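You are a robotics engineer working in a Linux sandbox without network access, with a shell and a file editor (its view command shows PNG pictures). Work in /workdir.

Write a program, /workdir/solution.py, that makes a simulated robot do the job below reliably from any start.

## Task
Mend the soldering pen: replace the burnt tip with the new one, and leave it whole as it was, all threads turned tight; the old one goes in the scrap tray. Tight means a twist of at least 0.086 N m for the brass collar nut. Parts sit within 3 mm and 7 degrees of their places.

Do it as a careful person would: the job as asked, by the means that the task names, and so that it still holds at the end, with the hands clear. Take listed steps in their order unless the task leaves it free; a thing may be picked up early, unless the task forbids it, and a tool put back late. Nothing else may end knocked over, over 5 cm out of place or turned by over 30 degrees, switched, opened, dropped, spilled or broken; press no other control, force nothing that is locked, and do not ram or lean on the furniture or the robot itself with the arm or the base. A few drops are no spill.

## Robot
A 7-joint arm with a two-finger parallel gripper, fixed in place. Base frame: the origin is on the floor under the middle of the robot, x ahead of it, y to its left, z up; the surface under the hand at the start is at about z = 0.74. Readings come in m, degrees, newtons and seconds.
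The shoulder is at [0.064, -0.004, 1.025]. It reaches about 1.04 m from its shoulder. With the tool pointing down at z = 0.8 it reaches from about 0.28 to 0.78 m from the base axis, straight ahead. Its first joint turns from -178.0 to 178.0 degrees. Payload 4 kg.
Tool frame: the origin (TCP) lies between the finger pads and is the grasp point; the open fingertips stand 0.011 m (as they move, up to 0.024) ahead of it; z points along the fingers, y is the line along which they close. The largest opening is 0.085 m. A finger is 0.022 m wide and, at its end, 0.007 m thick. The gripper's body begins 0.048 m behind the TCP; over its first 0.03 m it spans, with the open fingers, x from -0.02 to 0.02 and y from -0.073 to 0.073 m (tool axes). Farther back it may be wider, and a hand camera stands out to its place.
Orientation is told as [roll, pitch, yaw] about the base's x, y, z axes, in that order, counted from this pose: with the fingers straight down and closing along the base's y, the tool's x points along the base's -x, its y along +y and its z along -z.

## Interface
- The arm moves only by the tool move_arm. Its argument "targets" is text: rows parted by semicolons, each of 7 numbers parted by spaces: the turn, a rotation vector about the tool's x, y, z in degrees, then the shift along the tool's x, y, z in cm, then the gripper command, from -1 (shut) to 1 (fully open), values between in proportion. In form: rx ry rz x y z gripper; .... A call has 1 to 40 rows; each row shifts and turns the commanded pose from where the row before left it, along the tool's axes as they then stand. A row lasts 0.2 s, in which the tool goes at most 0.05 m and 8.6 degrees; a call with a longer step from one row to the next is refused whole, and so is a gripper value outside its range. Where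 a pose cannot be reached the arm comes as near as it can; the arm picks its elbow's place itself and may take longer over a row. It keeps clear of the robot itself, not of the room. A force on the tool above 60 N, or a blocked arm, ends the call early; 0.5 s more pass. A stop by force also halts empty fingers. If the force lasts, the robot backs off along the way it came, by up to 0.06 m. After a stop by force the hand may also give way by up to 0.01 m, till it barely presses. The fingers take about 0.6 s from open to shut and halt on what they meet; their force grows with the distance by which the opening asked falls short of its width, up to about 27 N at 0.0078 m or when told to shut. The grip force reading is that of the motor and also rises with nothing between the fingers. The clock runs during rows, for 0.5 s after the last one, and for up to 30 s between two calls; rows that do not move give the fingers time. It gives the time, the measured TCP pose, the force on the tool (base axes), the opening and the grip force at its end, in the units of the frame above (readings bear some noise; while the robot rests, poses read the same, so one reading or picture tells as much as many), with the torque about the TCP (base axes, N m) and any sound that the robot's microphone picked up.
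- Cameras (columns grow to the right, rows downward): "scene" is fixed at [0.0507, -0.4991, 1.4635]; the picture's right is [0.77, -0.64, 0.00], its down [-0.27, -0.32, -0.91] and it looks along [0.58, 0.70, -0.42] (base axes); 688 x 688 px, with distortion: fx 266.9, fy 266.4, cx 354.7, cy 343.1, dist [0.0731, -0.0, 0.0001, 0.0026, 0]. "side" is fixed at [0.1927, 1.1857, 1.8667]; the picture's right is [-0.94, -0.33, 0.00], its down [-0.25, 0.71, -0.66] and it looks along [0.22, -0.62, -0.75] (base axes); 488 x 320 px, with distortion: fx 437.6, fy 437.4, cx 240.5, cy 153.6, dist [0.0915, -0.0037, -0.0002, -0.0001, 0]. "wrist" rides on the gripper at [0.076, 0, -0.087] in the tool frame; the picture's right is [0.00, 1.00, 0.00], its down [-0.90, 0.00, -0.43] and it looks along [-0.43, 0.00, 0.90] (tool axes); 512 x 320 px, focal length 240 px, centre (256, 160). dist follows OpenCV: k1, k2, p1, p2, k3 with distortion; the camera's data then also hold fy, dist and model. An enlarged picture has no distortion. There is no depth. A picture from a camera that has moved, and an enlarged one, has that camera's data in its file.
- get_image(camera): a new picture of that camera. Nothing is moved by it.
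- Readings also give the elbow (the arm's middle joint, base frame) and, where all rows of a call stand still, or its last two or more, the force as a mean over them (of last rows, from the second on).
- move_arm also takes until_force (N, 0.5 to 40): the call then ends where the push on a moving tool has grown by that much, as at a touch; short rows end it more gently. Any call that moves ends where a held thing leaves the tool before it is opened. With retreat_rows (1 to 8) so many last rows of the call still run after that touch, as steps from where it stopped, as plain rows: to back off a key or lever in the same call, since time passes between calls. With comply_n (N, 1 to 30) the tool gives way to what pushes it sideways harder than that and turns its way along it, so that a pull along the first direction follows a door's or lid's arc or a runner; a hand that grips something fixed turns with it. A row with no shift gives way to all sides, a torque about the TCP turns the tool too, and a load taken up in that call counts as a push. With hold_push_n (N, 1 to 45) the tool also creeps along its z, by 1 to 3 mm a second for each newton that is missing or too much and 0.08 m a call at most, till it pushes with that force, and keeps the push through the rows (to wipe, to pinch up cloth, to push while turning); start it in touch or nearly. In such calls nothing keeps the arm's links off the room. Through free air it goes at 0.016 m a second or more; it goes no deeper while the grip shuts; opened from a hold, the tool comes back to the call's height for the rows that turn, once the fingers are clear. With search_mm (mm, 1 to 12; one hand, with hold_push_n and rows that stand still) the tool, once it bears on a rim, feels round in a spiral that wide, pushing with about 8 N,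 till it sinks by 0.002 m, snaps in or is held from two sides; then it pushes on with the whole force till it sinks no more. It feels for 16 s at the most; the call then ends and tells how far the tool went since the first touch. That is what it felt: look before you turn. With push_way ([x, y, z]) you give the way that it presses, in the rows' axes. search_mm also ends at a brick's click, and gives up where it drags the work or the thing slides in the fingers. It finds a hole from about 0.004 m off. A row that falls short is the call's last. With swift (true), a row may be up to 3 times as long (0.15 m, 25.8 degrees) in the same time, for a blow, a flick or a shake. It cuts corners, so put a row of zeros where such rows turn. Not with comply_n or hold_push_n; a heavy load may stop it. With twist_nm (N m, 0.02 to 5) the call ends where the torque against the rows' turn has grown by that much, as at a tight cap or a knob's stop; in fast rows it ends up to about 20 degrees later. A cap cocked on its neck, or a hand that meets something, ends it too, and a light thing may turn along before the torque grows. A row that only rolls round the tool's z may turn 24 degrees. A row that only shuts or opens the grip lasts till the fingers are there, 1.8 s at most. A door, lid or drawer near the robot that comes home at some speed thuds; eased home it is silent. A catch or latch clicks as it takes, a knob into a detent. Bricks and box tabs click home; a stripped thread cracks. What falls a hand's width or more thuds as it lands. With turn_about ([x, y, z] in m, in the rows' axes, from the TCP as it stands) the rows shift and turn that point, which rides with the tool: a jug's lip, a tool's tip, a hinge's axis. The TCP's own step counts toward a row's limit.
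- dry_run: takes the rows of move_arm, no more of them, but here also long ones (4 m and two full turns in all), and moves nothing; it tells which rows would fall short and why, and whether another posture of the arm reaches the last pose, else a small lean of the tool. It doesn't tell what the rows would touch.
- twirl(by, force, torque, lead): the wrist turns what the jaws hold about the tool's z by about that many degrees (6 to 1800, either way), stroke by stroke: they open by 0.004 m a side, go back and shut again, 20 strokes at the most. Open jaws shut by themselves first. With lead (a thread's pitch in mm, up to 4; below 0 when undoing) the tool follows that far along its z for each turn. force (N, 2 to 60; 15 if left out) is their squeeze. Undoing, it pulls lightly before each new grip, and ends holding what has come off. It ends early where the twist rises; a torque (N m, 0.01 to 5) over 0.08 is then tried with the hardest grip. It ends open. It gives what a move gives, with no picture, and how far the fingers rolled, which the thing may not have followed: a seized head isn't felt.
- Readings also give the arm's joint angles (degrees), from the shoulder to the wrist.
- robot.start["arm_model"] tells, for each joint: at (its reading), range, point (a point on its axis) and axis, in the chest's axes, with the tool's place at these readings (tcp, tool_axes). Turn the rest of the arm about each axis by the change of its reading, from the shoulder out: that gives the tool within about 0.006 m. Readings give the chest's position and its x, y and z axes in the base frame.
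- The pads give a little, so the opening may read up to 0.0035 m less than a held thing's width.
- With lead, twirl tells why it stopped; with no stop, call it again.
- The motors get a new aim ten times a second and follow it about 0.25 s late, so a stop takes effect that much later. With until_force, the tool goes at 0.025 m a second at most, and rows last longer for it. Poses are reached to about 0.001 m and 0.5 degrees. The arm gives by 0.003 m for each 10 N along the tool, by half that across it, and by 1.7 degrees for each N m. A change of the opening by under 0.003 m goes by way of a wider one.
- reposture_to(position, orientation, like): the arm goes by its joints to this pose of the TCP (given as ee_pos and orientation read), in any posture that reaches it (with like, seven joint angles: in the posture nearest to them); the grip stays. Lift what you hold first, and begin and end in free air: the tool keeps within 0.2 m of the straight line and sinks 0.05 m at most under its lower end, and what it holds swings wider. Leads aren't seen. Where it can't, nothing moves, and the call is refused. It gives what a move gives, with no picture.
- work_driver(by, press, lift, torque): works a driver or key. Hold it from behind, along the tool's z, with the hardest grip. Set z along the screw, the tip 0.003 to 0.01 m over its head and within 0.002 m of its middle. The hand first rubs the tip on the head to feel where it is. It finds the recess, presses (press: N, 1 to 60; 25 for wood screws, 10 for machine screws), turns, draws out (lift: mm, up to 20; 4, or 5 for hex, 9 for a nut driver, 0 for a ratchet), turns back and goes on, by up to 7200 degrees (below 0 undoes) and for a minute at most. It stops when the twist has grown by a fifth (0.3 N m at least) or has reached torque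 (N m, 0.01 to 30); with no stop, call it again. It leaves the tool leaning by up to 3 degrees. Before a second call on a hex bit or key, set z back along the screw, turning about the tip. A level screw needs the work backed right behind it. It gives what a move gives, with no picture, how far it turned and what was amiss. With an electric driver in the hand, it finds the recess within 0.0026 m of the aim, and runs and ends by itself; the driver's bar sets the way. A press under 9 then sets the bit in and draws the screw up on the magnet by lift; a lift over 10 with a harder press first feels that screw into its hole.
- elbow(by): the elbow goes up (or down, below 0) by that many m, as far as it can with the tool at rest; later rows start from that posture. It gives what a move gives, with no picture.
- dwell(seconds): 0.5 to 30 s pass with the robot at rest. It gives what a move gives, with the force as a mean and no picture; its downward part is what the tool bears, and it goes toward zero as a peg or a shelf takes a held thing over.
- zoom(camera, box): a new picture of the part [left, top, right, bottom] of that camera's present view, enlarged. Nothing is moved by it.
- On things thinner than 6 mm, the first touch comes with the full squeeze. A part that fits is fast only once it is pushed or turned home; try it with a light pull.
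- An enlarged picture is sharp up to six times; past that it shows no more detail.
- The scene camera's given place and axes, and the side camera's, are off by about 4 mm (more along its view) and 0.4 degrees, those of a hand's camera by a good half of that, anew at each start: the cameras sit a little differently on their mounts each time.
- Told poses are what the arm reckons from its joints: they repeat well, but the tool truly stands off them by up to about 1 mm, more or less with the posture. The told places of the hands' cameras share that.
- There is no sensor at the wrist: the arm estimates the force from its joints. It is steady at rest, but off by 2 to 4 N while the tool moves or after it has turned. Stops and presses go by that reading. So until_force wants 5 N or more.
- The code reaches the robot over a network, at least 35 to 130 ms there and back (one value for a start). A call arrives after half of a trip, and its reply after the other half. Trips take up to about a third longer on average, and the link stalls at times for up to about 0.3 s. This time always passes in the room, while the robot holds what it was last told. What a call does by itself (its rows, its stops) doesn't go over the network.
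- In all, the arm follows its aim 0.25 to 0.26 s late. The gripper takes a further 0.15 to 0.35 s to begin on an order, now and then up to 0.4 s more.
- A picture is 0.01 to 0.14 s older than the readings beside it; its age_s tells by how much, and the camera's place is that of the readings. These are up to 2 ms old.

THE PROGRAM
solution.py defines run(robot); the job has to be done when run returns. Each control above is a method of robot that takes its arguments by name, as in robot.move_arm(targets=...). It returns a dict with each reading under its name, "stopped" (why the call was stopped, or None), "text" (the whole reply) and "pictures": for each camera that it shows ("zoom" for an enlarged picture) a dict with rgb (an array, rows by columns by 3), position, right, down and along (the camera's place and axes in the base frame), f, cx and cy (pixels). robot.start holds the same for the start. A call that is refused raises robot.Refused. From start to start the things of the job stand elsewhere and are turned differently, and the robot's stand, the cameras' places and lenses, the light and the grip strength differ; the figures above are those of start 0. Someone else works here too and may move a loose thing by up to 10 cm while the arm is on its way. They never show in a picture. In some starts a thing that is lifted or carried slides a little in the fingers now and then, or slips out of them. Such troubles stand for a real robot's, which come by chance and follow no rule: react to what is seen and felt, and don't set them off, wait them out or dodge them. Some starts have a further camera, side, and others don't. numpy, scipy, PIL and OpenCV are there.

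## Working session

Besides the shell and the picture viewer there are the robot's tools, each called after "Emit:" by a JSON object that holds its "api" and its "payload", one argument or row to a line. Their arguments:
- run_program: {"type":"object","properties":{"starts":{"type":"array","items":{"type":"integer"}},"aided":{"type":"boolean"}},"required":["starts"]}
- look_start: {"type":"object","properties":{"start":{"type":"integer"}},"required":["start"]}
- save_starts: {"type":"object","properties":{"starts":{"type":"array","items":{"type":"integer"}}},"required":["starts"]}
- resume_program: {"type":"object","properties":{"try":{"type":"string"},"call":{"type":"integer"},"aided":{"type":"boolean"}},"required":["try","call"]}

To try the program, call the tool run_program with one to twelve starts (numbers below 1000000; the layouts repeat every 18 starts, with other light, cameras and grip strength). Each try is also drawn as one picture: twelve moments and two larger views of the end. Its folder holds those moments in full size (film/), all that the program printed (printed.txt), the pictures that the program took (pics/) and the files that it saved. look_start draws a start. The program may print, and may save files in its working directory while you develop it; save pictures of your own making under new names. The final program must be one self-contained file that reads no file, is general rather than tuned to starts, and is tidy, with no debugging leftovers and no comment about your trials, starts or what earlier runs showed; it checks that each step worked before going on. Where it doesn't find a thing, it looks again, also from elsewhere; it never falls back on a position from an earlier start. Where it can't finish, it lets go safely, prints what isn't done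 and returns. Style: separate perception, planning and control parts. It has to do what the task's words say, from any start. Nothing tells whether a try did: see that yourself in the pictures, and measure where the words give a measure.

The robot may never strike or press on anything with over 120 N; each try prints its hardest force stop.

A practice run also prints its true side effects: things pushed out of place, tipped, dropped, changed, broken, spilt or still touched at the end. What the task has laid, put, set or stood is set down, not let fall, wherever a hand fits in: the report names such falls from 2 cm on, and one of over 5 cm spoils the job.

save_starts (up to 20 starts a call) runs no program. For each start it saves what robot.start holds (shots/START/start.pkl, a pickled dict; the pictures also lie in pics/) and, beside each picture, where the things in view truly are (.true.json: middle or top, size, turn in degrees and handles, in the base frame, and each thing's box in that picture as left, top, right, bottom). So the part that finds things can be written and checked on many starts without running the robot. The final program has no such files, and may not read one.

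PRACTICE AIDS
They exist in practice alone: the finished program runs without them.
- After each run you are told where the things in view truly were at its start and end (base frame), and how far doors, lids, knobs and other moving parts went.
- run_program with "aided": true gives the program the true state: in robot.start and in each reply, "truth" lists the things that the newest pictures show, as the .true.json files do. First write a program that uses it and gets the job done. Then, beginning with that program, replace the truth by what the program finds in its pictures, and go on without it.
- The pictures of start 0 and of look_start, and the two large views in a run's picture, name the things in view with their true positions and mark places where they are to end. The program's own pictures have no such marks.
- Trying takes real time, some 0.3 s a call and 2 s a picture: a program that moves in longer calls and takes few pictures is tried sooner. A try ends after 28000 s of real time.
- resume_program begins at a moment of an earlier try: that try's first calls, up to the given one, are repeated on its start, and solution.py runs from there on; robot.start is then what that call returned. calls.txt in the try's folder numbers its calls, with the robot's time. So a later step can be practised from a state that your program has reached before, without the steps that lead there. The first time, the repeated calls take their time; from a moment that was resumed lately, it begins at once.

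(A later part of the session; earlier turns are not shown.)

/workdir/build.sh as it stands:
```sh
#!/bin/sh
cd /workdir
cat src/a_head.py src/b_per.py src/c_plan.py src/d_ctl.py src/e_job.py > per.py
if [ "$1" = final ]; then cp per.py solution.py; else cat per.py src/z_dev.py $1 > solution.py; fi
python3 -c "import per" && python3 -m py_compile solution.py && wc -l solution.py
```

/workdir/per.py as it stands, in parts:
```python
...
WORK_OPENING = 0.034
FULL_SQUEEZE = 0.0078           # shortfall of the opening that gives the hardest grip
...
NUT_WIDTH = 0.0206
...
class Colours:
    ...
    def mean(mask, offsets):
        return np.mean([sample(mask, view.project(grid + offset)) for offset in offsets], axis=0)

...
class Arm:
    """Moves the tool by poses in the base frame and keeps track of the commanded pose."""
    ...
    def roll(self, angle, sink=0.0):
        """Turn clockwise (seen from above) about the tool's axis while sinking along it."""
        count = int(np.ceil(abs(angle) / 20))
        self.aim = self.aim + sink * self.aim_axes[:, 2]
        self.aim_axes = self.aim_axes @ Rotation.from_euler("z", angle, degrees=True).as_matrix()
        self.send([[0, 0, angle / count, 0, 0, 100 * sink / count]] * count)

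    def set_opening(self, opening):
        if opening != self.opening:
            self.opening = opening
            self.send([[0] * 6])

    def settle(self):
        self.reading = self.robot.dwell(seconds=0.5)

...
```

```bash
cd /workdir && cat src/e_job.py
```

```text
# ----------------------------------------------------------------------------
# The job
# ----------------------------------------------------------------------------

# top is the outline that shows between the fingers, hold the TCP's height over the foot, and
# grip the opening asked for: on the barrel it is too wide to catch the tip's neck by mistake.
Part = namedtuple("Part", "name profile top screens locate_lying width length hold grip")
SLEEVE = Part("barrel", BARREL, BARREL_MOUTH, [(NUT, 0.0)], locate_lying_barrel, BARREL_WIDTH, BARREL_LENGTH,
              hold=0.0385, grip=0.0062)
OLD_TIP = Part("burnt tip", TIP, TIP_POINT, [], locate_lying_tip, TIP_WIDTH, TIP_LENGTH, hold=0.0265, grip=0.0)
NEW_TIP = OLD_TIP._replace(name="new tip")

# Where a part stands, how far it must rise to be free, and the hand's yaw there.
Place = namedtuple("Place", "foot depth yaw")
Load = namedtuple("Load", "part origin")

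SEEN, CLEARLY_SEEN = 0.4, 0.47  # least match of an outline that is expected, and of one that is searched for
SHARP = 0.85                    # a match so good that no second view is needed
ELBOW_ROOM = 0.012              # least clearance of the lowered hand from the pen's axis
TOUCH = 6                       # N
STROKE = 170                    # turn of the wrist per grip on the nut
SPIN_FORCE, CINCH_FORCE = 15, 25
NUDGES = [(0, 0), (0, 0), (0.0012, 0), (-0.0012, 0), (0, 0.0012), (0, -0.0012), (0.0024, 0), (-0.0024, 0)]
ATTEMPTS = 5


class Job:
    def __init__(self, robot):
        self.arm = Arm(robot)
        self.eyes = Eyes(robot, self.arm)
        self.reach = Reach(robot.start)
        self.seat = self.tray = self.rest = None
        self.load = self.tight_rise = self.hardest_grip = None
        self.overviews, self.last_at = [], {}

    @property
    def bench(self):
        return BENCH_HEIGHT if self.seat is None else self.seat[2] - SEAT_OVER_BENCH

    @property
    def holding(self):
        return self.load is not None and self.arm.width > self.load.part.grip + 0.001 and self.arm.squeeze > 3

    def on_pen(self, part):
        """A part's place on the pen; the barrel's leaves the wrist room to twist it anticlockwise."""
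        if part is SLEEVE:
            return Place(self.seat + BARREL_FOOT * UP, TIP_LENGTH - BARREL_FOOT + NUT_SAG, home_yaw(self.seat) - 90)
        return Place(self.seat, PIN_TOP, home_yaw(self.seat))

    def ground(self, points):
        """The points of the bench, the tray's floor or the tip rest that are under these."""
        height = self.bench
        for board, size, top in ((self.tray, TRAY_SIZE, TRAY_FLOOR), (self.rest, REST_SIZE, REST_TOP)):
            if board:
                height = np.where(covers(board, size, points), self.bench + top, height)
        return points * [1, 1, 0] + np.multiply.outer(height, UP)

    def bench_grid(self, cell):
        return ground_grid(at_height(self.seat, self.bench), 0.3, cell)

    # Getting about

    def route(self, goal, yaw):
        """Poses that lead up, across above the pen's top, and down to the goal; no wide turn is made low down."""
        if goal[2] > self.reach.ceiling(goal):
            raise Setback("the place is out of the arm's reach")
        start, yaw, seat_height = self.arm.aim, wrist_yaw(yaw, goal), self.bench + SEAT_OVER_BENCH
        room_to_turn = abs(yaw - self.arm.yaw) < 25 or min(start[2], goal[2]) > seat_height - 0.01
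        if apart(start, goal) < 0.005 and room_to_turn:
            points = np.linspace(start, goal, 3)
        else:
            points = self.reach.crossing(start, goal, seat_height + 0.12)
            if self.seat is not None and (points[apart(points, self.seat) < 0.075, 2] < seat_height + 0.08).any():
                raise Setback("the arm cannot pass high enough over the pen")
        poses = [(point, tool_axes(angle)) for point, angle in zip(points, np.linspace(self.arm.yaw, yaw, len(points)))]
        return [poses[0], *poses, poses[-1], (goal, tool_axes(yaw))]

    def unwind(self, point):
        """Rise into free air and take up the working posture high over a point, or wherever there is room for it."""
        with suppress(Cramped):
            self.arm.move(self.reach.crossing(self.arm.aim, self.arm.aim, self.bench + 0.33)[0], step=0.02)
        for high in self.reach.toward_front(at_height(point, max(self.arm.aim[2], self.bench + 0.39))):
            if self.arm.take_posture(high, home_yaw(high), self.reach.working_posture(high)):
                return

    def travel(self, goal, yaw=None):
        yaw, step = home_yaw(goal) if yaw is None else yaw, 0.015 if self.load else 0.04
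        try:
            self.arm.follow(self.route(goal, yaw), step)
        except Cramped:
            self.unwind(goal)
            self.arm.follow(self.route(goal, yaw), step)

    def over_pen(self, height):
        self.travel(self.seat + height * UP)

    def search(self, name, finder, centre):
        """Look from here, then from other places round the centre, until finder(view) gives something."""
        found = finder(self.eyes.wide())
        for lookout in lookouts(centre, self.bench + 0.33):
            if found is not None:
                break
            self.travel(self.reach.drawn_in(lookout))
            found = finder(self.eyes.wide())
        if found is None:
            raise Setback(f"the {name} was not found")
        return found

    # Looking at parts

    def sight(self, part, feet, search):
        """The foot of an upright part that stands within search of one of these feet, or None."""
        for guess in feet:
            view = self.eyes.close_up(guess + part.length / 2 * UP, 0.05 + search)
            foot, quality = locate_upright(view, [(part.profile, 0.0)], guess, search, part.screens)
            if quality > CLEARLY_SEEN:
                return foot
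        return None

    def note_boards(self, view):
        self.tray = find_tray(view, self.bench) or self.tray
        self.rest = find_rest(view, self.bench) or self.rest

    def likely_feet(self, part):
        """Where a part may stand: on the pegs of the rest if it is the new tip, or where it was last."""
        ends = (-1, 1) if part is NEW_TIP and self.rest else ()
        pegs = [self.rest.centre + end * TIP_PEG * level(self.rest.angle) for end in ends]
        return [*sorted(pegs, key=np.linalg.norm), self.ground(self.last_at[part.name])]

    def look_at(self, point):
        self.travel(self.reach.drawn_in(at_height(point - 0.07 * level(home_yaw(point)), self.seat[2] + 0.1)))

    def changed_spots(self, part, overview):
        """Where something other than the other parts has come to lie since an overview; the nearest first."""
        self.travel(overview.tcp)
        self.arm.raise_elbow()
        view = self.eyes.wide()
        self.note_boards(view)
        grid = self.bench_grid(0.002)
        clear = (free_room(overview, grid) > 0.006) | (self.ground(grid)[..., 2] > self.bench)
        spots = find_changes(overview, view, grid, clear & (self.reach.ceiling(grid) > self.seat[2]))
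        others = [point for name, point in self.last_at.items() if name != part.name]
        return sorted((spot for spot in spots if apart(others, spot).min() > 0.025),
                      key=lambda spot: apart(spot, self.last_at[part.name]))

    def examine(self, part, spot):
        """Yields where the part's foot may be if it is at this spot; if it lies there, it is stood up first."""
        def colour_fits(foot, axis):
            return part is SLEEVE or looks_burnt(view, foot, axis) == (part is OLD_TIP)

        self.look_at(spot)
        view = self.eyes.close_up(spot, 2 * part.length)
        foot, standing = locate_upright(view, [(part.profile, 0.0)], self.ground(spot), 0.025, part.screens)
        lying = part.locate_lying(view, self.ground(spot))
        if standing > SEEN and (part is SLEEVE or standing > lying.score) and colour_fits(foot, UP):
            yield foot
        if lying.score > SEEN and colour_fits(lying.foot + part.width / 2 * UP, level(lying.angle)):
            yield self.stand_up(part, lying.waist)

    def sightings(self, part):
        """Yields what each further look gives for the foot of a part that is not on the pen."""
        def in_likely_place(view):
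            self.note_boards(view)
            return self.sight(part, self.likely_feet(part), 0.025)

        self.look_at(self.last_at[part.name])
        yield in_likely_place(self.eyes.wide())
        for overview in self.overviews:
            for spot in self.changed_spots(part, overview):
                yield from self.examine(part, spot)
        yield self.search(part.name, in_likely_place, self.last_at[part.name])

    def close_in(self, part, foot):
        """A part's place as seen from right above this foot, or None if it does not stand there."""
        yaw = clear_yaw(foot, [self.seat])
        if hand_clearance(foot, yaw, [self.seat]) < ELBOW_ROOM:
            return None
        for height, search in ((0.055, 0.012), (0.035, 0.002)):
            self.travel(foot + (part.length + height) * UP, yaw)
            foot = self.sight(part, [self.ground(foot)], search)
            if foot is None:
                return None
        self.last_at[part.name] = foot
        return Place(foot, PEG_HEIGHT, yaw)

    def locate(self, part):
        """The place in which a part stands, on the pen or elsewhere."""
        self.arm.set_opening(WORK_OPENING)
        if apart(self.last_at[part.name], self.seat) < 0.03:
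            self.over_pen(0.08)
            if self.sight(part, [self.on_pen(part).foot], 0.003) is not None:
                return self.on_pen(part)
        for foot in self.sightings(part):
            place = foot is not None and self.close_in(part, foot)
            if place:
                return place
        raise Setback(f"the {part.name} was not found where the hand can take it")

    def hang(self):
        """How far below the TCP the held part's foot is; it may have slid, a tip even until it hangs by its neck."""
        part = self.load.part
        if not self.holding:
            raise Slipped(f"the {part.name} is not in the fingers")
        expected = part.hold if self.arm.width > part.width - 0.0012 else FINGER_LENGTH + TIP_NECK
        hang, quality = measure_hang(self.eyes.close_up(self.arm.position - 0.012 * UP, 0.06), part.top, expected)
        if quality < SEEN:
            raise Setback(f"the {part.name} does not sit straight in the fingers")
        return hang

    def bare_spot_in(self, view):
        grid = self.bench_grid(0.003)
        keep_clear = [self.rest.centre] if self.rest else []
        if self.tray:
            keep_clear.append(self.tray.centre - 0.07 * level(home_yaw(self.tray.centre)))
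        return choose_parking(grid, free_room(view, grid), self.seat, self.reach, keep_clear)

    def bare_spot(self):
        foot = self.search("bare spot on the bench", self.bare_spot_in, self.seat)
        return Place(foot, NUT_SAG, clear_yaw(foot, [self.seat]))

    def come_over_tray(self):
        """Go low over the scrap tray, following it if it is moved; returns a place on its floor."""
        def look():
            return self.search("scrap tray", lambda view: find_tray(view, self.bench), self.seat)

        self.tray = self.tray or look()
        self.travel(self.reach.drawn_in(at_height(self.tray.centre, self.seat[2] + 0.1)))
        for _ in range(ATTEMPTS):
            self.tray = look()
            yaw = clear_yaw(self.tray.centre, [self.seat, self.last_at[SLEEVE.name]])
            foot = at_height(self.tray.centre + 0.015 * level(yaw), self.bench + TRAY_FLOOR)
            if np.linalg.norm(foot + 0.15 * UP - self.arm.aim) < 0.015:
                return Place(foot, TRAY_RIM, yaw)
            self.travel(foot + 0.15 * UP, yaw)
        raise Setback("the scrap tray is not seen under the hand")

    # Handling parts

    def hover(self, place):
        """The point over a place at which the held part is well clear of it."""
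        height = place.foot[2] + place.depth + self.load.part.hold + 0.035
        return at_height(place.foot, min(height, self.reach.ceiling(place.foot)))

    def take(self, part, place):
        """Grip an upright part and draw it up out of its place."""
        self.arm.set_opening(WORK_OPENING)
        self.travel(place.foot + (part.length + 0.035) * UP, place.yaw)
        self.arm.move(place.foot + (part.hold + 0.02) * UP, step=0.02, trim=True)
        self.arm.move(place.foot + part.hold * UP, step=0.005, touch=2 * TOUCH, trim=True)
        if abs(self.arm.position[2] - place.foot[2] - part.hold) > 0.004:
            raise Setback(f"something is in the way beside the {part.name}")
        self.grip(part)
        self.load = Load(part, place)
        if not self.work_free() or self.arm.move(self.hover(place), step=0.005, touch=2 * TOUCH):
            raise Stuck(f"the {part.name} does not come free")
        if self.hang() > part.hold + 0.006:
            raise Setback(f"the {part.name} slid down in the fingers")

    def grip(self, part):
        """Shut the fingers on a part; a grip that reads wide bears on edges and is renewed a little turned."""
        self.arm.set_opening(part.grip)
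        if self.arm.width > part.width + 0.0005:
            self.arm.set_opening(part.width + 0.008)
            self.arm.roll(22)
            self.arm.set_opening(part.grip)
        if abs(self.arm.width - part.width) > 0.0015:
            raise Setback(f"the fingers missed the {part.name}")

    def work_free(self):
        """Lift the held part a little, twisting it under a light pull wherever it sticks.

        The undone nut settles into the start of its thread when it is let go, so the barrel is twisted anticlockwise.
        """
        free = self.arm.aim + 0.018 * UP
        for _ in range(4):
            if not self.arm.move(free, step=0.003, touch=TOUCH) and self.arm.position[2] > free[2] - 0.003:
                return True
            self.arm.roll(-25 if self.load.part is SLEEVE else 25, sink=-0.003)
        return False

    def bring(self, place):
        """Carry the held part to just above a place, unless it is there already."""
        if apart(self.arm.aim, place.foot) < 0.005:
            return
        hover = self.hover(place)
        short = hover + 0.03 * level(heading(self.arm.aim - hover))
        self.travel(at_height(short, min(hover[2], self.reach.ceiling(short))), place.yaw)
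        if place.foot[2] + place.depth + self.hang() + 0.003 > self.arm.aim[2]:
            raise Setback(f"the {self.load.part.name} slid down in the fingers")
        self.arm.move(hover, step=0.015)

    def lower(self, place):
        """Lower the held part until it stands in its place, trying a little to each side if it catches."""
        axes, hang = tool_axes(place.yaw), self.hang()
        entry = at_height(place.foot, min(self.arm.aim[2], place.foot[2] + place.depth + hang + 0.006))
        self.arm.move(entry, axes, step=0.005, touch=2 * TOUCH, trim=True)
< truncated lines 297-304 >
...lf.arm.aim + 0.004 * UP)
        raise Setback(f"the {self.load.part.name} does not go into its place")

    def put(self, place):
        """Stand the held part in a place, and see that it stands there."""
        part = self.load.part
        self.bring(place)
        with suppress(Slipped):
            self.lower(place)
        self.release()
        self.arm.move(at_height(place.foot, max(self.arm.aim[2], place.foot[2] + part.length + 0.05)), step=0.015)
        if self.sight(part, [place.foot], 0.003) is None:
            raise Setback(f"the {part.name} is not seen standing in its place")

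    def lay(self, place):
        """Set the held part down leaning, so that it tips onto its side as the fingers open."""
        axes = tool_axes(place.yaw, lean=20)
        touch_down = place.foot - self.hang() * axes[:, 2]
        self.arm.move(touch_down + 0.02 * UP, axes, step=0.025)
        self.arm.move(touch_down - 0.002 * UP, step=0.003, touch=TOUCH)
        self.arm.move(self.arm.position + 0.0005 * UP)
        self.release(0.02)
        self.arm.move(place.foot + 0.165 * UP, tool_axes(place.yaw), step=0.025)

    def release(self, opening=WORK_OPENING):
        if self.load:
            self.last_at[self.load.part.name] = self.arm.position
        self.load = None
        self.arm.set_opening(opening)

    def free_hand(self):
        """After a setback, put a held part back, or else on the bench, and open the fingers."""
        for place in (lambda: self.load.origin, self.bare_spot):
            if self.holding and self.load.origin:
                with suppress(Setback):
                    self.put(place())
        if self.holding:
            self.arm.move(at_height(self.arm.aim, self.bench + FINGER_LENGTH), step=0.005, touch=TOUCH)
        self.release()

    # Picking up a fallen part

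    def sight_lying(self, part, guess):
        """How a part lies, as seen from close above."""
        self.come_beside_pen(guess + 0.1 * UP, clear_yaw(guess, [self.seat]))
        lying = part.locate_lying(self.eyes.close_up(guess, 1.75 * part.length), self.ground(guess))
        if lying.score < SEEN:
            raise Setback(f"the {part.name} is not seen lying there")
        return lying

    def come_beside_pen(self, point, yaw):
        if hand_clearance(point, yaw, [self.seat]) < ELBOW_ROOM:
            raise Setback("the pen leaves the hand no room there")
        self.travel(point, yaw)

    def pinch(self, part, points, axes):
        """Grip a lying part with the finger ends, from the first of these points that the TCP gets down to."""
        self.arm.set_opening(2.25 * part.width)
        for point in points:
            self.arm.move(point + 0.03 * UP, axes, step=0.02)
            self.arm.settle()
            self.arm.move(point, step=0.004, touch=TOUCH, trim=True)
            if self.arm.position[2] < point[2] + 0.002:
                self.arm.set_opening(part.grip)
                break
        if not part.grip + 0.003 < self.arm.width < part.width + 0.0015:
            raise Setback(f"the fingers missed the lying {part.name}")
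        self.load = Load(part, None)
        self.arm.move(self.arm.aim + 0.03 * UP, step=0.005)

    def set_down(self, point, axes):
        """Lower a pinched part until it touches, which is due with the TCP at this point, and leave it there."""
        self.arm.move(point + 0.02 * UP, axes, step=0.015)
        self.arm.settle()
        self.arm.move(point - 0.002 * UP, step=0.003, touch=TOUCH, trim=True)
        self.release()
        self.arm.move(point + 0.08 * UP, step=0.02)

    def stand_up(self, part, guess):
        """Stand a lying part on a bare spot; returns its foot, or None if that does not work.

        The part is laid where the hand has room, gripped again at a slant and swung upright.
        """
        def room_in(view):
            grid = self.bench_grid(0.005)
            others = [self.likely_feet(other)[0] for other in (SLEEVE, NEW_TIP) if other is not part]
            return choose_swing(grid, free_room(view, grid), self.reach, [self.seat, *others])

        try:
            self.travel(self.overviews[0].tcp)
            spot, swing_yaw = self.search(f"room to stand the {part.name} up", room_in, self.seat)
            self.shift_lying(part, self.sight_lying(part, guess), spot, swing_yaw)
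            return self.swing_upright(part, self.sight_lying(part, spot))
        except Setback as setback:
            print(f"Setback while trying to stand the {part.name} up: {setback}.")
            self.free_hand()
            return None

    def shift_lying(self, part, lying, spot, new_angle):
        point = lying.waist + FINGER_LENGTH * UP
        yaw = yaw_across(point, lying.angle, [self.seat])
        self.come_beside_pen(point + 0.05 * UP, yaw)
        self.pinch(part, [point + shift * level(lying.angle) for shift in (0, -0.017, 0.011)], tool_axes(yaw))
        yaw = new_angle + 180 * round((yaw - lying.angle) / 180)
        self.travel(spot + (FINGER_LENGTH + 0.03) * UP, yaw)
        self.set_down(spot + FINGER_LENGTH * UP, tool_axes(yaw))

    def swing_upright(self, part, lying):
        slant, swung = tool_axes(lying.angle, lean=-55), tool_axes(lying.angle, lean=35 + lying.dip)
        point = lying.waist + 0.0025 * level(lying.angle) - slant @ [-FINGER_WIDTH / 2, 0, FINGER_LENGTH]
        sole = lying.foot + (part.width / 2 + np.radians(lying.dip) * part.length) * UP
        self.travel(point + 0.1 * UP, lying.angle)
        self.pinch(part, [point], slant)
        self.set_down(lying.foot - swung @ slant.T @ (sole - point), swung)
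        self.travel(lying.foot + 0.12 * UP)
        self.arm.raise_elbow()
        return lying.foot

    # Turning the nut

    def surround_nut(self, turned=0.0):
        """Put the open fingers round the nut, with the wrist this far clockwise from home."""
        grip_point = self.seat + 0.0003 * UP
        self.arm.set_opening(WORK_OPENING)
        if np.linalg.norm(self.arm.aim - self.seat) > 0.005:
            self.over_pen(0.06)
            self.arm.move(self.seat + 0.02 * UP, step=0.02, trim=True)
            self.arm.move(grip_point, step=0.005, touch=2 * TOUCH, trim=True)
            if self.arm.position[2] > grip_point[2] + 0.003:
                raise Setback("the fingers do not get down to the nut")
        missing = self.arm.yaw - (home_yaw(self.seat) - turned)
        if abs(missing) > 5:
            self.arm.roll(missing)
        self.arm.move(grip_point, tool_axes(home_yaw(self.seat) - turned), trim=True)

    def grip_nut(self, force=None):
        """Squeeze the nut with about this force, or as hard as the fingers can."""
        hardest = force is None or force >= self.hardest_grip
        self.arm.set_opening(0 if hardest else NUT_WIDTH - FULL_SQUEEZE * force / self.hardest_grip)
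        if abs(self.arm.width - NUT_WIDTH) > 0.0025:
            raise Setback("the fingers missed the nut")
        if hardest:
            self.hardest_grip = self.arm.squeeze

    def spin_nut(self, travel, force=None):
        """Screw the nut down by this length (up, if negative); ends holding it."""
        angle = 360 * travel / PITCH
        strokes = int(np.ceil(abs(angle) / STROKE))
        for _ in range(strokes):
            self.surround_nut(max(-angle / strokes, 0))
            self.grip_nut(force)
            self.arm.roll(angle / strokes, travel / strokes)

    def nut_rise(self):
        """How far the nut stands above the place where it was first found tight."""
        fits = []
        for turned in (0, 40, 80):
            self.surround_nut(turned)
            fits.append(measure_nut_rise(self.eyes.close_up(self.seat - 0.026 * UP, 0.045), self.seat))
            if fits[-1][1] > SHARP:
                break
        rise, quality = best_fit(fits)
        if quality < SEEN:
            raise Setback("the nut is not seen on the pen")
        self.tight_rise = rise if self.tight_rise is None else self.tight_rise
        return rise - self.tight_rise

    def nut_lifts_freely(self):
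        held = self.arm.aim
        resisted = self.arm.move(held + 0.005 * UP, step=0.001, touch=TOUCH)
        self.arm.move(held, step=0.002)
        return not resisted

    def cinch_nut(self):
        """Turn on in small steps until the nut stands fast; returns the twist that it bore, or 0.

        The arm's estimate of the torque is too coarse for this, so the grip serves as a slipping
        clutch: once the nut stops, its corners pry the fingers apart at a twist set by the squeeze.
        """
        for _ in range(3):
            self.surround_nut()
            self.grip_nut(CINCH_FORCE)
            narrowest, squeezes = self.arm.width, []
            for _ in range(STROKE // 7):
                self.arm.roll(7)
                if self.arm.width > narrowest + 0.0005:
                    squeezes.append(self.arm.squeeze)
                    narrowest = self.arm.width
                if len(squeezes) == 2:
                    return SLIP_LEVER * min(squeezes)
                narrowest = min(narrowest, self.arm.width)
        return 0.0

    def leave_nut(self):
        self.arm.set_opening(WORK_OPENING)
        self.over_pen(0.08)
        self.arm.raise_elbow()

    # The steps

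    def measure_pen(self):
        """Find the pen, calibrate the hand camera on the fingers and on it, and note what lies round it."""
        self.arm.set_opening(WORK_OPENING)
        self.unwind(self.arm.aim)
        guess = find_pen(self.eyes.first, self.arm.aim)
        for lookout in lookouts(0.55 * level(heading(self.eyes.first.tcp)), self.bench + 0.39):
            if guess is None:
                self.travel(self.reach.drawn_in(lookout))
                guess = find_pen(self.eyes.wide(), lookout)
            if guess is not None and self.inspect_pen(guess):
                return
            guess = None
        raise Setback("the pen was not found")

    def inspect_pen(self, guess):
        """Look closely at a likely pen; returns whether it is one."""
        self.travel(self.reach.drawn_in(guess - 0.2 * level(heading(guess)) + 0.21 * UP))
        foreground = self.eyes.uncorrected_wide()
        self.travel(self.reach.drawn_in(guess - 0.06 * level(home_yaw(guess)) + 0.21 * UP))
        pads = self.eyes.uncorrected_close_up(self.arm.position + self.arm.axes @ [0.011, 0, 0.003], 0.055)
        self.eyes.mount_error, quality = calibrate_on_pads(pads)
        overview = self.eyes.uncorrected_wide()
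        guess = find_pen(overview.corrected(self.eyes.mount_error), guess)
        if guess is None or quality < 0.7:
            return False
        guess, quality = locate_upright(self.eyes.close_up(guess, 0.1), whole_pen(), guess, 0.02)
        if quality < SEEN:
            return False
        self.travel(guess + 0.08 * UP)
        views = []
        for turn in (0, STROKE / 2, STROKE / 2):
            if turn:
                self.arm.move(self.arm.aim, tool_axes(self.arm.yaw - turn))
            views.append(self.eyes.uncorrected_close_up(guess + 0.005 * UP, 0.065))
        self.arm.roll(-STROKE)
        self.arm.raise_elbow()
        mount_error, seat, quality = calibrate_on_pen(pads, views, self.eyes.mount_error, guess)
        if quality < 0.55:
            return False
        self.eyes.mount_error, self.seat = mount_error, seat
        self.overviews = [view.corrected(mount_error) for view in (overview, foreground)]
        self.note_boards(self.overviews[0])
        self.last_at = {SLEEVE.name: seat, OLD_TIP.name: seat, NEW_TIP.name: self.rest.centre if self.rest else seat}
        return True

    def undo_nut(self):
        for _ in range(6):
            left = max(THREAD_LENGTH + 0.0005 - self.nut_rise(), 0.0004)
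            self.spin_nut(-min(left, 0.0033))
            if left < 0.0036 and self.nut_lifts_freely():
                self.leave_nut()
                return
        raise Setback("the nut does not come off its thread")

    def take_off_barrel(self):
        place = self.locate(SLEEVE)
        if apart(place.foot, self.seat) > 0.005:
            return
        self.over_pen(0.1)
        parking = self.bare_spot()
        try:
            self.take(SLEEVE, place)
        except Stuck:
            self.free_hand()
            self.undo_nut()
            raise
        if self.sight(OLD_TIP, [self.seat], 0.003) is None:
            raise Setback("the burnt tip is not seen on the pen under the lifted barrel")
        self.put(parking)

    def scrap_old_tip(self):
        if apart(self.last_at[OLD_TIP.name], self.seat) > 0.03:
            self.come_over_tray()
            if burnt_tip_in_tray(self.eyes.wide(), self.bench):
                return
        self.take(OLD_TIP, self.locate(OLD_TIP))
        self.lay(self.come_over_tray())
        if not burnt_tip_in_tray(self.eyes.wide(), self.bench):
            raise Setback("the burnt tip is not seen in the tray")

    def fit(self, part):
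        place = self.locate(part)
        if apart(place.foot, self.seat) > 0.005:
            self.take(part, place)
            self.put(self.on_pen(part))

    def tighten_nut(self):
        rise = self.nut_rise()
        for _ in range(6):
            if rise < 0.0008:
                break
            travel = min(rise, 0.0033)
            self.spin_nut(travel, SPIN_FORCE)
            before, rise = rise, self.nut_rise()
            if rise > 0.001 and before - rise < travel / 4:
                self.spin_nut(-0.4 * PITCH)
        else:
            raise Setback("the nut does not run down its thread")
        if self.cinch_nut() < 1.5 * TIGHT_TORQUE:
            raise Setback("the nut was not felt to be tight")
        if self.nut_rise() > 0.001:
            raise Setback("the nut stands too high")
        self.leave_nut()

    def withdraw(self):
        self.travel(self.reach.drawn_in(at_height(0.8 * self.arm.aim, self.bench + 0.36)))

    def attempt(self, name, step):
        """Do a step, beginning it anew after a setback; returns whether it got done."""
        for _ in range(ATTEMPTS):
            try:
                step()
                return True
            except Setback as setback:
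                print(f"Setback while trying to {name}: {setback}.")
                with suppress(Setback):
                    self.free_hand()
        return False


def run(robot):
    job = Job(robot)
    steps = [("find the pen", job.measure_pen),
             ("undo the collar nut", job.undo_nut),
             ("take off the barrel", job.take_off_barrel),
             ("put the burnt tip in the scrap tray", job.scrap_old_tip),
             ("fit the new tip", lambda: job.fit(NEW_TIP)),
             ("put the barrel back", lambda: job.fit(SLEEVE)),
             ("tighten the collar nut", job.tighten_nut)]
    while steps and job.attempt(*steps[0]):
        steps.pop(0)
    if steps:
        print("Not done:", "; ".join(name for name, _ in steps))
    with suppress(Setback):
        job.withdraw()
```

```bash
cd /workdir && sed -n 290,310p src/e_job.py && cat src/z_dev.py && cat t31.py && ls runs | tail -20 && cat ed.py
```

```text
        self.arm.move(hover, step=0.015)

    def lower(self, place):
        """Lower the held part until it stands in its place, trying a little to each side if it catches."""
        axes, hang = tool_axes(place.yaw), self.hang()
        entry = at_height(place.foot, min(self.arm.aim[2], place.foot[2] + place.depth + hang + 0.006))
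        self.arm.move(entry, axes, step=0.005, touch=2 * TOUCH, trim=True)
        for nudge in NUDGES:
            foot = place.foot + axes[:, :2] @ nudge
            self.arm.move(at_height(foot, self.arm.aim[2] - 0.001), axes, trim=True)
            touched = self.arm.move(foot + (hang - 0.006) * UP, step=0.004, touch=TOUCH, trim=True)
            hang = self.hang()
            if touched and abs(self.arm.position[2] - hang - foot[2]) < 0.003:
                return
            self.arm.move(self.arm.aim + 0.004 * UP)
        raise Setback(f"the {self.load.part.name} does not go into its place")

    def put(self, place):
        """Stand the held part in a place, and see that it stands there."""
        part = self.load.part
        self.bring(place)


# ---- development logging ----
import pickle as _pk, traceback as _tb
_LOG=open('log.txt','w'); _PICS=[]
np.set_printoptions(precision=4,suppress=True,linewidth=250)
def _p(*a): print(*a,file=_LOG); _LOG.flush()
def _wrap(n):
    f=globals()[n]
    def g(*a,**k):
        r=f(*a,**k); _p('   >',n,str(r).replace('np.float64','').replace('np.float32','').replace('array','').replace('\n',' ')[:260]); return r
    globals()[n]=g
for _n in 'calibrate_on_pads calibrate_on_pen locate_upright measure_nut_rise measure_hang find_pen find_board burnt_tip_in_tray find_changes choose_parking choose_swing'.split():
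    if _n in globals(): _wrap(_n)
for _n in('locate_lying_tip','locate_lying_barrel'): _wrap(_n)
SLEEVE=SLEEVE._replace(locate_lying=locate_lying_barrel); OLD_TIP=OLD_TIP._replace(locate_lying=locate_lying_tip); NEW_TIP=NEW_TIP._replace(locate_lying=locate_lying_tip)
def _wrapm(n):
    f=getattr(Job,n)
    def g(s,*a,**k):
        _p('##',n,*[x.name if isinstance(x,Part) else x for x in a if not callable(x) and not isinstance(x,(View,list)) and np.shape(x if isinstance(x,np.ndarray) else 0)!=(3,3)],k or '')
        try:
            r=f(s,*a,**k)
            if n=='cinch_nut': _p('   = twist',r)
            return r
        except Exception as e: _p('!!',n,repr(e)); raise
    setattr(Job,n,g)
for _n,_f in list(vars(Job).items()):
    if callable(_f) and _n not in('__init__','travel','over_pen','surround_nut','grip_nut','hover','attempt','release','on_pen','ground','bench_grid','sightings','look_at','likely_feet'): _wrapm(_n)
_NAMES={'new tip':'new','burnt tip':'old','steel barrel':'bar','brass collar nut':'nut','wooden tip rest':'rest','scrap tray':'tray'}
class _Spy:
    def __init__(s,rb): s.rb=rb; s.start=rb.start; s.Refused=rb.Refused; s.T={}; s.n=0; s.last=rb.start
    def __getattr__(s,n):
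        def g(**k):
            s.n+=1; r=getattr(s.rb,n)(**k); out=''
            for t in r.get('truth',[]):
                m=_NAMES.get(t['name'])
                if m:
                    v=(t['centre'],t['yaw'],t['tilt'])
                    if s.T.get(m)!=v: out+=f' | {m} {v}'
                    s.T[m]=v
            if n in('zoom','get_image'):
                _p(s.n,n,k.get('box',''),out)
                _PICS.append(dict(n=s.n,pic={a:b for a,b in list(r['pictures'].values())[0].items() if a!='rgb'},T=dict(s.T),r={a:s.last[a] for a in('t','ee_pos','orientation','grip_width')},tag='/'.join(f.name for f in _tb.extract_stack() if f.name in vars(Job) and f.name!='attempt')))
            else:
                s.last=r
                ex={a:b for a,b in r.items() if a not in ('t','ee_pos','orientation','ft_force','ft_torque','grip_width','grip_force','joint angles','stopped','text','pictures','truth','elbow','chest position','chest axes','mean force',"joints allow a turn about the tool's z of") and not a.startswith('stopped')}
                _p(s.n,n[:4],r['t'],r['ee_pos'],r['orientation'],'F',r['ft_force'],r['ft_torque'][2],'w',r['grip_width'],r['grip_force'],[round(j) for j in r['joint angles']][2::2],k.get('until_force',''),(r['stopped'] or '')[:60],ex or '',out)
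            return r
        return g
_run=run
def run(robot):
    spy=_Spy(robot)
    try: _run(spy); print('end t',spy.last['t'],'calls',spy.n)
    finally: _pk.dump(_PICS,open('log.pkl','wb')); _LOG.close()
import re,glob,numpy as np
R=[]
for f in sorted(glob.glob('runs/0[34]*/log.txt')):
    t=open(f).read()
    if '= twist' not in t: continue
    seg=t[t.rindex('## cinch_nut'):t.rindex('= twist')]
    rows=[(float(a),float(w),float(g),'nut (' in rest) for a,w,g,rest in re.findall(r'F \[.*?\] (\S+) w (\S+) (\S+) (.*)',seg) if float(g)>5][1:]
    rows=np.array(rows); moved=np.flatnonzero(rows[:,3]); last=moved[-1] if len(moved) else -1
    w0=rows[:,1].min(); first=np.flatnonzero(rows[:,1]>np.minimum.accumulate(rows[:,1])+0.0003)[0]
    R.append((f[5:-8],rows[:,2].min(),rows[:max(first-4,0),0],rows[max(first-1,0):,0]))
for lo,hi in((0,19.5),(19.5,22),(22,26),(26,50)):
    S=[r for r in R if lo<=r[1]<hi]; free=np.concatenate([r[2] for r in S]); pk=[r[3].max() for r in S]; mean=np.concatenate([r[3] for r in S])
    print(lo,hi,len(S),'free %.3f+-%.3f (n=%d)'%(free.mean(),free.std(),len(free)),'slipping mean %.3f'%mean.mean(),'peak min/med %.2f %.2f'%(min(pk),np.median(pk)))
print(sorted((round(r[1],1),r[0],r[3].max()) for r in R)[:6])
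043_start0
043_start1
043_start10
043_start12
043_start2
043_start3
043_start4
043_start9
044_start0
044_start1
044_start10
044_start12
044_start14
044_start3
044_start4
044_start9
045_start14
045_start4
046_start14
046_start4
def sub(f,a,b):
    f='src/'+{'a':'a_head','b':'b_per','c':'c_plan','d':'d_ctl','e':'e_job','z':'z_dev'}[f]+'.py'
    s=open(f).read(); assert s.count(a)==1,(f,a,s.count(a)); open(f,'w').write(s.replace(a,b))
def cut(f,a,b,new):
    f='src/'+{'a':'a_head','b':'b_per','c':'c_plan','d':'d_ctl','e':'e_job','z':'z_dev'}[f]+'.py'
    s=open(f).read(); i=s.index(a); j=s.index(b,i); open(f,'w').write(s[:i]+new+s[j:])
```

```bash
cd /workdir && cat > t32.py <<'E'
import re,glob,numpy as np
for f in sorted(glob.glob('runs/04[01]*/log.txt')):
    t=open(f).read()
    v=re.findall(r'nut \(\[(.*?)\], (\S+), (\S+)\)',t)
    yaw=np.array([float(a[1]) for a in v]); z=[a[0].split(',')[2] for a in v]
    seg=t[t.rindex('## cinch_nut'):]
    c=[a[1] for a in re.findall(r'nut \(\[(.*?)\], (\S+), (\S+)\)',seg)]
    print(f[5:-8],'start',yaw[0],z[0],'end',yaw[-1],z[-1],'diff %.1f'%((yaw[-1]-yaw[0]+180)%360-180),re.findall(r'= twist (\S+)',t)[-1][:5],c[-6:])
E
python3 t32.py; f=runs/041_start410/log.txt; awk '/## cinch_nut/{p=1} p' $f | cut -c1-220 | tail -40
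```

```text
040_start1016 start -90.0  0.875 end 61.0  0.875 diff 151.0 0.24 ['74.0', '69.0', '68.0', '63.0', '62.0', '61.0']
040_start1044 start -90.0  0.875 end 21.0  0.875 diff 111.0 0.209 ['40.0', '36.0', '34.0', '28.0', '23.0', '21.0']
040_start1063 start -90.0  0.875 end 53.0  0.875 diff 143.0 0.233 ['57.0', '55.0', '54.0', '53.0']
040_start1071 start -90.0  0.875 end 50.0  0.875 diff 140.0 0.216 ['63.0', '57.0', '54.0', '53.0', '51.0', '50.0']
040_start1116 start -90.0  0.875 end 120.0  0.875 diff -150.0 0.264 ['143.0', '137.0', '131.0', '126.0', '121.0', '120.0']
040_start1161 start -90.0  0.875 end 124.0  0.875 diff -146.0 0.231 ['141.0', '134.0', '129.0', '127.0', '126.0', '124.0']
040_start1178 start -90.0  0.875 end 96.0  0.875 diff -174.0 0.315 ['112.0', '107.0', '101.0', '98.0', '97.0', '96.0']
040_start1180 start -90.0  0.875 end 105.0  0.875 diff -165.0 0.197 ['126.0', '120.0', '115.0', '109.0', '106.0', '105.0']
040_start1207 start -90.0  0.875 end 38.0  0.875 diff 128.0 0.203 ['60.0', '54.0', '47.0', '41.0', '39.0', '38.0']
040_start1332 start -90.0  0.875 end 34.0  0.875 diff 124.0 0.209 ['36.0', '34.0']
040_start307 start -90.0  0.875 end 76.0  0.875 diff 166.0 0.237 ['93.0', '89.0', '83.0', '78.0', '77.0', '76.0']
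040_start316 start -90.0  0.875 end 98.0  0.875 diff -172.0 0.192 ['112.0', '109.0', '104.0', '100.0', '99.0', '98.0']
041_start400 start -90.0  0.875 end 2.0  0.875 diff 92.0 0.207 ['12.0', '7.0', '4.0', '3.0', '2.0']
041_start401 start -90.0  0.875 end -19.0  0.875 diff 71.0 0.187 ['-15.0', '-19.0']
041_start402 start -90.0  0.875 end 76.0  0.875 diff 166.0 0.206 ['79.0', '77.0', '76.0']
041_start403 start -90.0  0.875 end 72.0  0.875 diff 162.0 0.236 ['89.0', '84.0', '79.0', '74.0', '73.0', '72.0']
041_start404 start -90.0  0.875 end 110.0  0.875 diff -160.0 0.203 ['132.0', '126.0', '120.0', '114.0', '111.0', '110.0']
041_start405 start -90.0  0.875 end 38.0  0.875 diff 128.0 0.188 ['49.0', '45.0', '44.0', '40.0', '38.0']
041_start406 start -90.0  0.875 end -64.0  0.875 diff 26.0 0.2 ['-52.0', '-53.0', '-59.0', '-63.0', '-64.0']
041_start407 start -90.0  0.875 end 93.0  0.875 diff -177.0 0.26 ['119.0', '112.0', '106.0', '99.0', '94.0', '93.0']
041_start408 start -90.0  0.875 end 64.0  0.875 diff 154.0 0.208 ['82.0', '77.0', '71.0', '66.0', '65.0', '64.0']
041_start409 start -90.0  0.875 end 88.0  0.875 diff 178.0 0.233 ['110.0', '104.0', '99.0', '93.0', '89.0', '88.0']
041_start410 start -90.0  0.875 end -68.0  0.875 diff 22.0 0.197 ['-67.0', '-68.0']
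041_start411 start -90.0  0.875 end 40.0  0.875 diff 130.0 0.242 ['58.0', '53.0', '50.0', '45.0', '41.0', '40.0']
## cinch_nut 
305 move 494.0 [0.551, 0.4, 0.9015] [0.0, 0.1, -2.3] F [-1.9, 0.8, -0.8] 0.02 w 0.0339 0.0 [-66, 55, 113]    
306 move 495.9 [0.5506, 0.3994, 0.9019] [-0.3, 0.0, -1.7] F [-1.8, 0.9, 3.5] 0.03 w 0.0211 19.1 [-66, 55, 114]    
307 move 496.7 [0.5505, 0.3994, 0.9023] [-0.2, 0.0, -8.6] F [0.5, 1.2, 3.9] 0.09 w 0.0218 20.4 [-64, 54, 107]    
308 move 497.5 [0.5501, 0.3995, 0.9024] [-0.2, 0.0, -15.6] F [-0.7, 0.3, 5.5] 0.07 w 0.0218 20.0 [-63, 53, 101]    
309 move 498.4 [0.5498, 0.3996, 0.9023] [-0.1, 0.0, -22.8] F [-0.4, 0.7, 3.7] -0.1 w 0.0211 18.6 [-62, 52, 94]    
310 move 499.2 [0.5503, 0.3995, 0.9022] [-0.2, 0.1, -29.6] F [-1.5, 1.5, 3.4] 0.02 w 0.0205 18.0 [-61, 51, 88]    
311 move 500.3 [0.5499, 0.3999, 0.9022] [-0.2, -0.1, -36.7] F [-0.7, 0.4, 4.3] 0.1 w 0.0208 19.3 [-61, 51, 80]     | nut ([0.55, 0.4, 0.875], -67.0, 0)
312 move 501.2 [0.5498, 0.4001, 0.9023] [-0.3, 0.0, -43.6] F [-0.4, -0.6, 3.8] -0.03 w 0.0211 19.7 [-60, 50, 74]     | nut ([0.55, 0.4, 0.875], -68.0, 0)
   = twist 0.197
## nut_rise 
313 move 502.4 [0.5505, 0.3994, 0.9009] [-0.3, 0.0, -44.1] F [1.9, -0.9, 2.1] -0.04 w 0.0346 0.0 [-60, 50, 73]    
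314 move 503.8 [0.5506, 0.3995, 0.9011] [0.1, -0.1, -2.0] F [-1.6, 0.5, 0.6] 0.05 w 0.0346 0.0 [-68, 57, 113]    
315 move 504.6 [0.5505, 0.3996, 0.901] [0.0, -0.1, -2.2] F [-1.3, 0.3, 0.0] 0.1 w 0.0346 0.2 [-68, 57, 113]    
316 dwel 505.8 [0.5505, 0.3996, 0.9011] [0.0, -0.1, -2.2] F [-1.6, 0.3, -0.1] 0.06 w 0.0346 0.1 [-68, 57, 113]    
317 zoom [191, 150, 323, 233] 
   > measure_nut_rise ((0.0006858211195203964), (0.9610657654507624))
## leave_nut 
## route [0.5503 0.3996 0.9805] -2.0104218822204203 
318 move 508.1 [0.5499, 0.3997, 0.981] [-0.2, -0.1, -2.1] F [-1.0, 1.3, 0.0] 0.07 w 0.0346 0.1 [-67, 54, 118]    
319 elbo 510.5 [0.5501, 0.3999, 0.9808] [-0.2, -0.1, -2.2] F [0.1, 1.0, 0.0] 0.0 w 0.0346 0.0 [-24, 19, 130]   {'out of reach, approached as far as the arm can': 'row 1'} 
## withdraw 
## route [0.4402 0.3197 1.1005] -2.0104218822204203 
320 move 513.2 [0.4402, 0.3198, 1.1004] [-0.3, -0.1, -2.1] F [-1.1, 0.8, 1.9] 0.01 w 0.0346 0.1 [-29, 14, 128]    
```

```bash
cd /workdir && cat > x_tq.py <<'E'
def _run(robot):
    arm=Arm(robot); arm.opening=WORK_OPENING
    def truth():
        return [ (t['yaw'],t['centre'][2]) for t in arm.reading.get('truth',[]) if t['name']=='brass collar nut']
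    def sweep(tag):
        for i in range(12):
            arm.roll(2.5)
            T=[]
            for k in range(12):
                arm.settle(); T.append(arm.reading['ft_torque'][2])
            print(tag,i,'tz %.3f sd %.3f'%(np.mean(T),np.std(T)),'w',arm.width,'g',arm.squeeze,'yaw',arm.reading['orientation'][2],'aim %.2f'%arm.yaw,truth())
    arm.roll(-5); arm.roll(5)
    sweep('open')
    arm.roll(-35); arm.roll(5)
    arm.set_opening(0)
    sweep('shut')
    sweep('shut')
    arm.set_opening(WORK_OPENING)
    print(arm.reading['text'])
E
./build.sh x_tq.py; tail -8 runs/041_start410/calls.txt | cut -c1-100; grep -n "leave_nut" -B3 runs/040_start316/log.txt | tail -4 | cut -c1-100;  grep -n "leave_nut" -B3 runs/041_start401/log.txt | tail -4 | cut -c1-100
```

```text
1459 solution.py
313 502.4 s move_arm
314 503.8 s move_arm
315 504.6 s move_arm
316 505.8 s dwell
317 506.0 s zoom
318 508.1 s move_arm
319 510.5 s elbow
320 513.2 s move_arm
497-343 dwel 514.1 [0.4506, 0.4005, 0.9005] [0.0, -0.2, 3.9] F [0.4, 0.0, -0.6] -0.19 w 0.0341 0.1 [
498-344 zoom [188, 157, 317, 238] 
499-   > measure_nut_rise ((7.971281926617303e-05), (0.9734677466618562))
500:## leave_nut 
475-321 dwel 475.6 [0.4493, 0.2998, 0.9003] [0.2, 0.1, -4.3] F [1.6, 0.4, -2.3] 0.11 w 0.0343 0.0 [-
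476-322 zoom [198, 157, 318, 232] 
477-   > measure_nut_rise ((0.00029631857770951863), (0.9776545496358652))
478:## leave_nut 
```

Emit:
{"api": "resume_program", "payload": {
  "try": "041_start410",
  "call": 316,
  "aided": true
}}

```text
start 410: the program ran to its end; ended at 1046 s after 474 calls; force stops 0; side effects: none; picture: runs/047_start410/film.png
truly, at the start (base frame, m): new tip middle [0.429, 0.544, 0.772], turned -103.0 degrees; steel barrel middle [0.55, 0.4, 0.902], turned -90.0 degrees; brass collar nut middle [0.55, 0.4, 0.875], turned -90.0 degrees; scrap top [0.466, 0.292, 0.744], turned -124.0 degrees
truly, at the end (base frame, m): new tip middle [0.55, 0.4, 0.922], turned -118.0 degrees; steel barrel middle [0.55, 0.401, 0.902], turned -69.0 degrees; brass collar nut middle [0.55, 0.4, 0.875], turned -86.0 degrees; burnt tip middle [0.46, 0.297, 0.748], turned -103.0 degrees; scrap top [0.466, 0.291, 0.744], turned -124.0 degrees; wooden tip rest middle [0.497, 0.528, 0.751], turned -103.0 degrees; scrap tray middle [0.466, 0.291, 0.749], turned -124.0 degrees; tip leaflet middle [0.773, 0.37, 0.873], turned -96.0 degrees; red patch plug middle [0.526, 0.087, 0.746], turned 0.0 degrees; blue patch plug middle [0.432, 0.084, 0.746], turned 0.0 degrees; yellow patch plug middle [0.385, 0.074, 0.746], turned 0.0 degrees
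.0 yaw -29.2 aim -29.70 [(-68.0, 0.875)]
open 11 tz -0.165 sd 0.016 w 0.0346 g 0.1 yaw -32.0 aim -32.20 [(-68.0, 0.875)]
shut 0 tz 0.113 sd 0.029 w 0.0211 g 32.7 yaw -4.2 aim -4.70 [(-71.0, 0.875)]
shut 1 tz 0.097 sd 0.064 w 0.0211 g 33.5 yaw -6.6 aim -7.20 [(-74.0, 0.875)]
shut 2 tz 0.107 sd 0.055 w 0.0211 g 32.9 yaw -9.3 aim -9.70 [(-77.0, 0.875)]
shut 3 tz 0.109 sd 0.071 w 0.0211 g 32.7 yaw -11.9 aim -12.20 [(-79.0, 0.875)]
shut 4 tz 0.069 sd 0.077 w 0.0218 g 33.2 yaw -14.2 aim -14.70 [(-80.0, 0.875)]
shut 5 tz 0.067 sd 0.052 w 0.0218 g 32.9 yaw -16.8 aim -17.20 [(-81.0, 0.875)]
shut 6 tz 0.037 sd 0.049 w 0.0218 g 32.2 yaw -19.1 aim -19.70 [(-81.0, 0.875)]
shut 7 tz -0.003 sd 0.069 w 0.0218 g 33.2 yaw -21.8 aim -22.20 [(-82.0, 0.875)]
shut 8 tz -0.017 sd 0.063 w 0.0221 g 32.6 yaw -24.3 aim -24.70 [(-82.0, 0.875)]
shut 9 tz -0.039 sd 0.069 w 0.0221 g 32.4 yaw -26.8 aim -27.20 [(-82.0, 0.875)]
shut 10 tz -0.057 sd 0.060 w 0.0221 g 32.1 yaw -29.4 aim -29.70 [(-82.0, 0.875)]
shut 11 tz -0.117 sd 0.060 w 0.0221 g 33.3 yaw -32.1 aim -32.20 [(-82.0, 0.875)]
shut 0 tz -0.125 sd 0.058 w 0.0218 g 33.4 yaw -34.6 aim -34.70 [(-82.0, 0.875)]
shut 1 tz -0.153 sd 0.055 w 0.0218 g 32.7 yaw -37.2 aim -37.20 [(-81.0, 0.875)]
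shut 2 tz -0.219 sd 0.070 w 0.0211 g 32.5 yaw -39.3 aim -39.70 [(-80.0, 0.875)]
shut 3 tz -0.230 sd 0.065 w 0.0211 g 33.3 yaw -42.0 aim -42.20 [(-79.0, 0.875)]
shut 4 tz -0.161 sd 0.070 w 0.0208 g 32.8 yaw -44.3 aim -44.70 [(-80.0, 0.875)]
shut 5 tz -0.024 sd 0.073 w 0.0211 g 32.4 yaw -46.6 aim -47.20 [(-81.0, 0.875)]
shut 6 tz -0.145 sd 0.070 w 0.0211 g 33.1 yaw -49.4 aim -49.70 [(-82.0, 0.875)]
shut 7 tz -0.070 sd 0.082 w 0.0211 g 32.2 yaw -51.6 aim -52.20 [(-84.0, 0.875)]
shut 8 tz -0.037 sd 0.091 w 0.0211 g 32.4 yaw -54.1 aim -54.70 [(-85.0, 0.875)]
shut 9 tz -0.113 sd 0.081 w 0.0218 g 32.8 yaw -56.7 aim -57.20 [(-86.0, 0.875)]
shut 10 tz -0.159 sd 0.079 w 0.0218 g 32.7 yaw -59.3 aim -59.70 [(-86.0, 0.875)]
shut 11 tz -0.140 sd 0.089 w 0.0218 g 32.9 yaw -61.9 aim -62.20 [(-86.0, 0.875)]
t: 1046.3
ee_pos: [0.5504, 0.3994, 0.9002]
orientation: [-0.1, -0.4, -61.9]
ft_force: [-0.7, 1.6, -0.2]
mean force: [0.0, 1.3, -0.5]
ft_torque: [-0.34, -0.29, -0.16]
grip_width: 0.0349
grip_force: 0.0
joint angles: [20.2, 62.5, -59.8, 51.6, 50.5, 86.7, 55.1]
elbow: [0.411, 0.12, 1.224]
joints allow a turn about the tool's z of: [250.0, -120.0]
chest position: [0.0, 0.0, 1.0247]
chest axes: [[1.0, 0.0, 0.0], [0.0, 1.0, 0.0], [0.0, 0.0, 1.0]]
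end t 1046.3 calls 474
```

```bash
cd /workdir && head -14 runs/047_start410/printed.txt; grep -h "w 0.02" runs/04[01]*/log.txt | head -0; for d in runs/04[01]*; do python3 - "$d" <<'E'
import re,sys
t=open(sys.argv[1]+'/log.txt').read()
seg=t[t.index('## spin_nut'):]
g=[float(x) for x in re.findall(r' w \S+ (\S+) ',seg[:3000])]
seg=t[t.rindex('## cinch_nut'):t.rindex('= twist')]
c=[float(x) for x in re.findall(r' w \S+ (\S+) ',seg)]
print(sys.argv[1],max(g),max(c))
E
done
```

```text
open 0 tz -0.118 sd 0.024 w 0.0346 g 0.1 yaw -4.5 aim -4.70 [(-68.0, 0.875)]
open 1 tz -0.037 sd 0.025 w 0.0346 g 0.0 yaw -6.8 aim -7.20 [(-68.0, 0.875)]
open 2 tz -0.009 sd 0.010 w 0.0346 g 0.1 yaw -9.5 aim -9.70 [(-68.0, 0.875)]
open 3 tz -0.013 sd 0.035 w 0.0346 g 0.0 yaw -11.9 aim -12.20 [(-68.0, 0.875)]
open 4 tz 0.001 sd 0.042 w 0.0346 g 0.1 yaw -14.6 aim -14.70 [(-68.0, 0.875)]
open 5 tz -0.011 sd 0.037 w 0.0346 g 0.0 yaw -16.8 aim -17.20 [(-68.0, 0.875)]
open 6 tz -0.053 sd 0.021 w 0.0346 g 0.0 yaw -19.5 aim -19.70 [(-68.0, 0.875)]
open 7 tz -0.066 sd 0.051 w 0.0346 g 0.1 yaw -21.8 aim -22.20 [(-68.0, 0.875)]
open 8 tz -0.127 sd 0.020 w 0.0346 g 0.1 yaw -24.5 aim -24.70 [(-68.0, 0.875)]
open 9 tz -0.119 sd 0.034 w 0.0346 g 0.0 yaw -26.9 aim -27.20 [(-68.0, 0.875)]
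open 10 tz -0.127 sd 0.030 w 0.0346 g 0.0 yaw -29.2 aim -29.70 [(-68.0, 0.875)]
open 11 tz -0.165 sd 0.016 w 0.0346 g 0.1 yaw -32.0 aim -32.20 [(-68.0, 0.875)]
shut 0 tz 0.113 sd 0.029 w 0.0211 g 32.7 yaw -4.2 aim -4.70 [(-71.0, 0.875)]
shut 1 tz 0.097 sd 0.064 w 0.0211 g 33.5 yaw -6.6 aim -7.20 [(-74.0, 0.875)]
runs/040_start1016 44.0 25.9
runs/040_start1044 34.3 22.1
runs/040_start1063 24.2 24.3
runs/040_start1071 42.5 22.5
runs/040_start1116 28.2 28.1
runs/040_start1161 42.0 25.1
runs/040_start1178 33.2 32.4
runs/040_start1180 40.4 21.0
runs/040_start1207 25.3 21.0
runs/040_start1332 21.3 21.3
runs/040_start307 42.1 25.1
runs/040_start316 34.4 20.3
runs/041_start400 21.1 21.5
runs/041_start401 41.4 20.3
runs/041_start402 38.3 22.7
runs/041_start403 26.4 25.9
runs/041_start404 30.1 21.6
runs/041_start405 32.3 20.3
runs/041_start406 42.2 21.9
runs/041_start407 44.1 26.7
runs/041_start408 21.4 21.5
runs/041_start409 24.3 24.2
runs/041_start410 33.1 20.4
runs/041_start411 25.2 24.7
```

```bash
cd /workdir && cat > x_tq.py <<'E'
def _run(robot):
    arm=Arm(robot); arm.opening=WORK_OPENING
    def truth():
        return [ t['yaw'] for t in arm.reading.get('truth',[]) if t['name']=='brass collar nut']
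    for opening in (0.026, NUT_WIDTH - FULL_SQUEEZE * 25 / 33.1):
        D=[]
        for i in range(14):
            arm.set_opening(opening)
            t0=arm.reading['ft_torque'][2]
            arm.roll(7)
            t1=arm.reading['ft_torque'][2]; w,g=arm.width,arm.squeeze
            arm.set_opening(0.03)
            t2=arm.reading['ft_torque'][2]
            D.append(t1-t2)
            print(i,t0,t1,t2,'d %.2f'%(t1-t2),w,g,truth())
        print('mean',np.mean(D),np.std(D))
        arm.roll(-98)
E
./build.sh x_tq.py
```

```text
1457 solution.py
```

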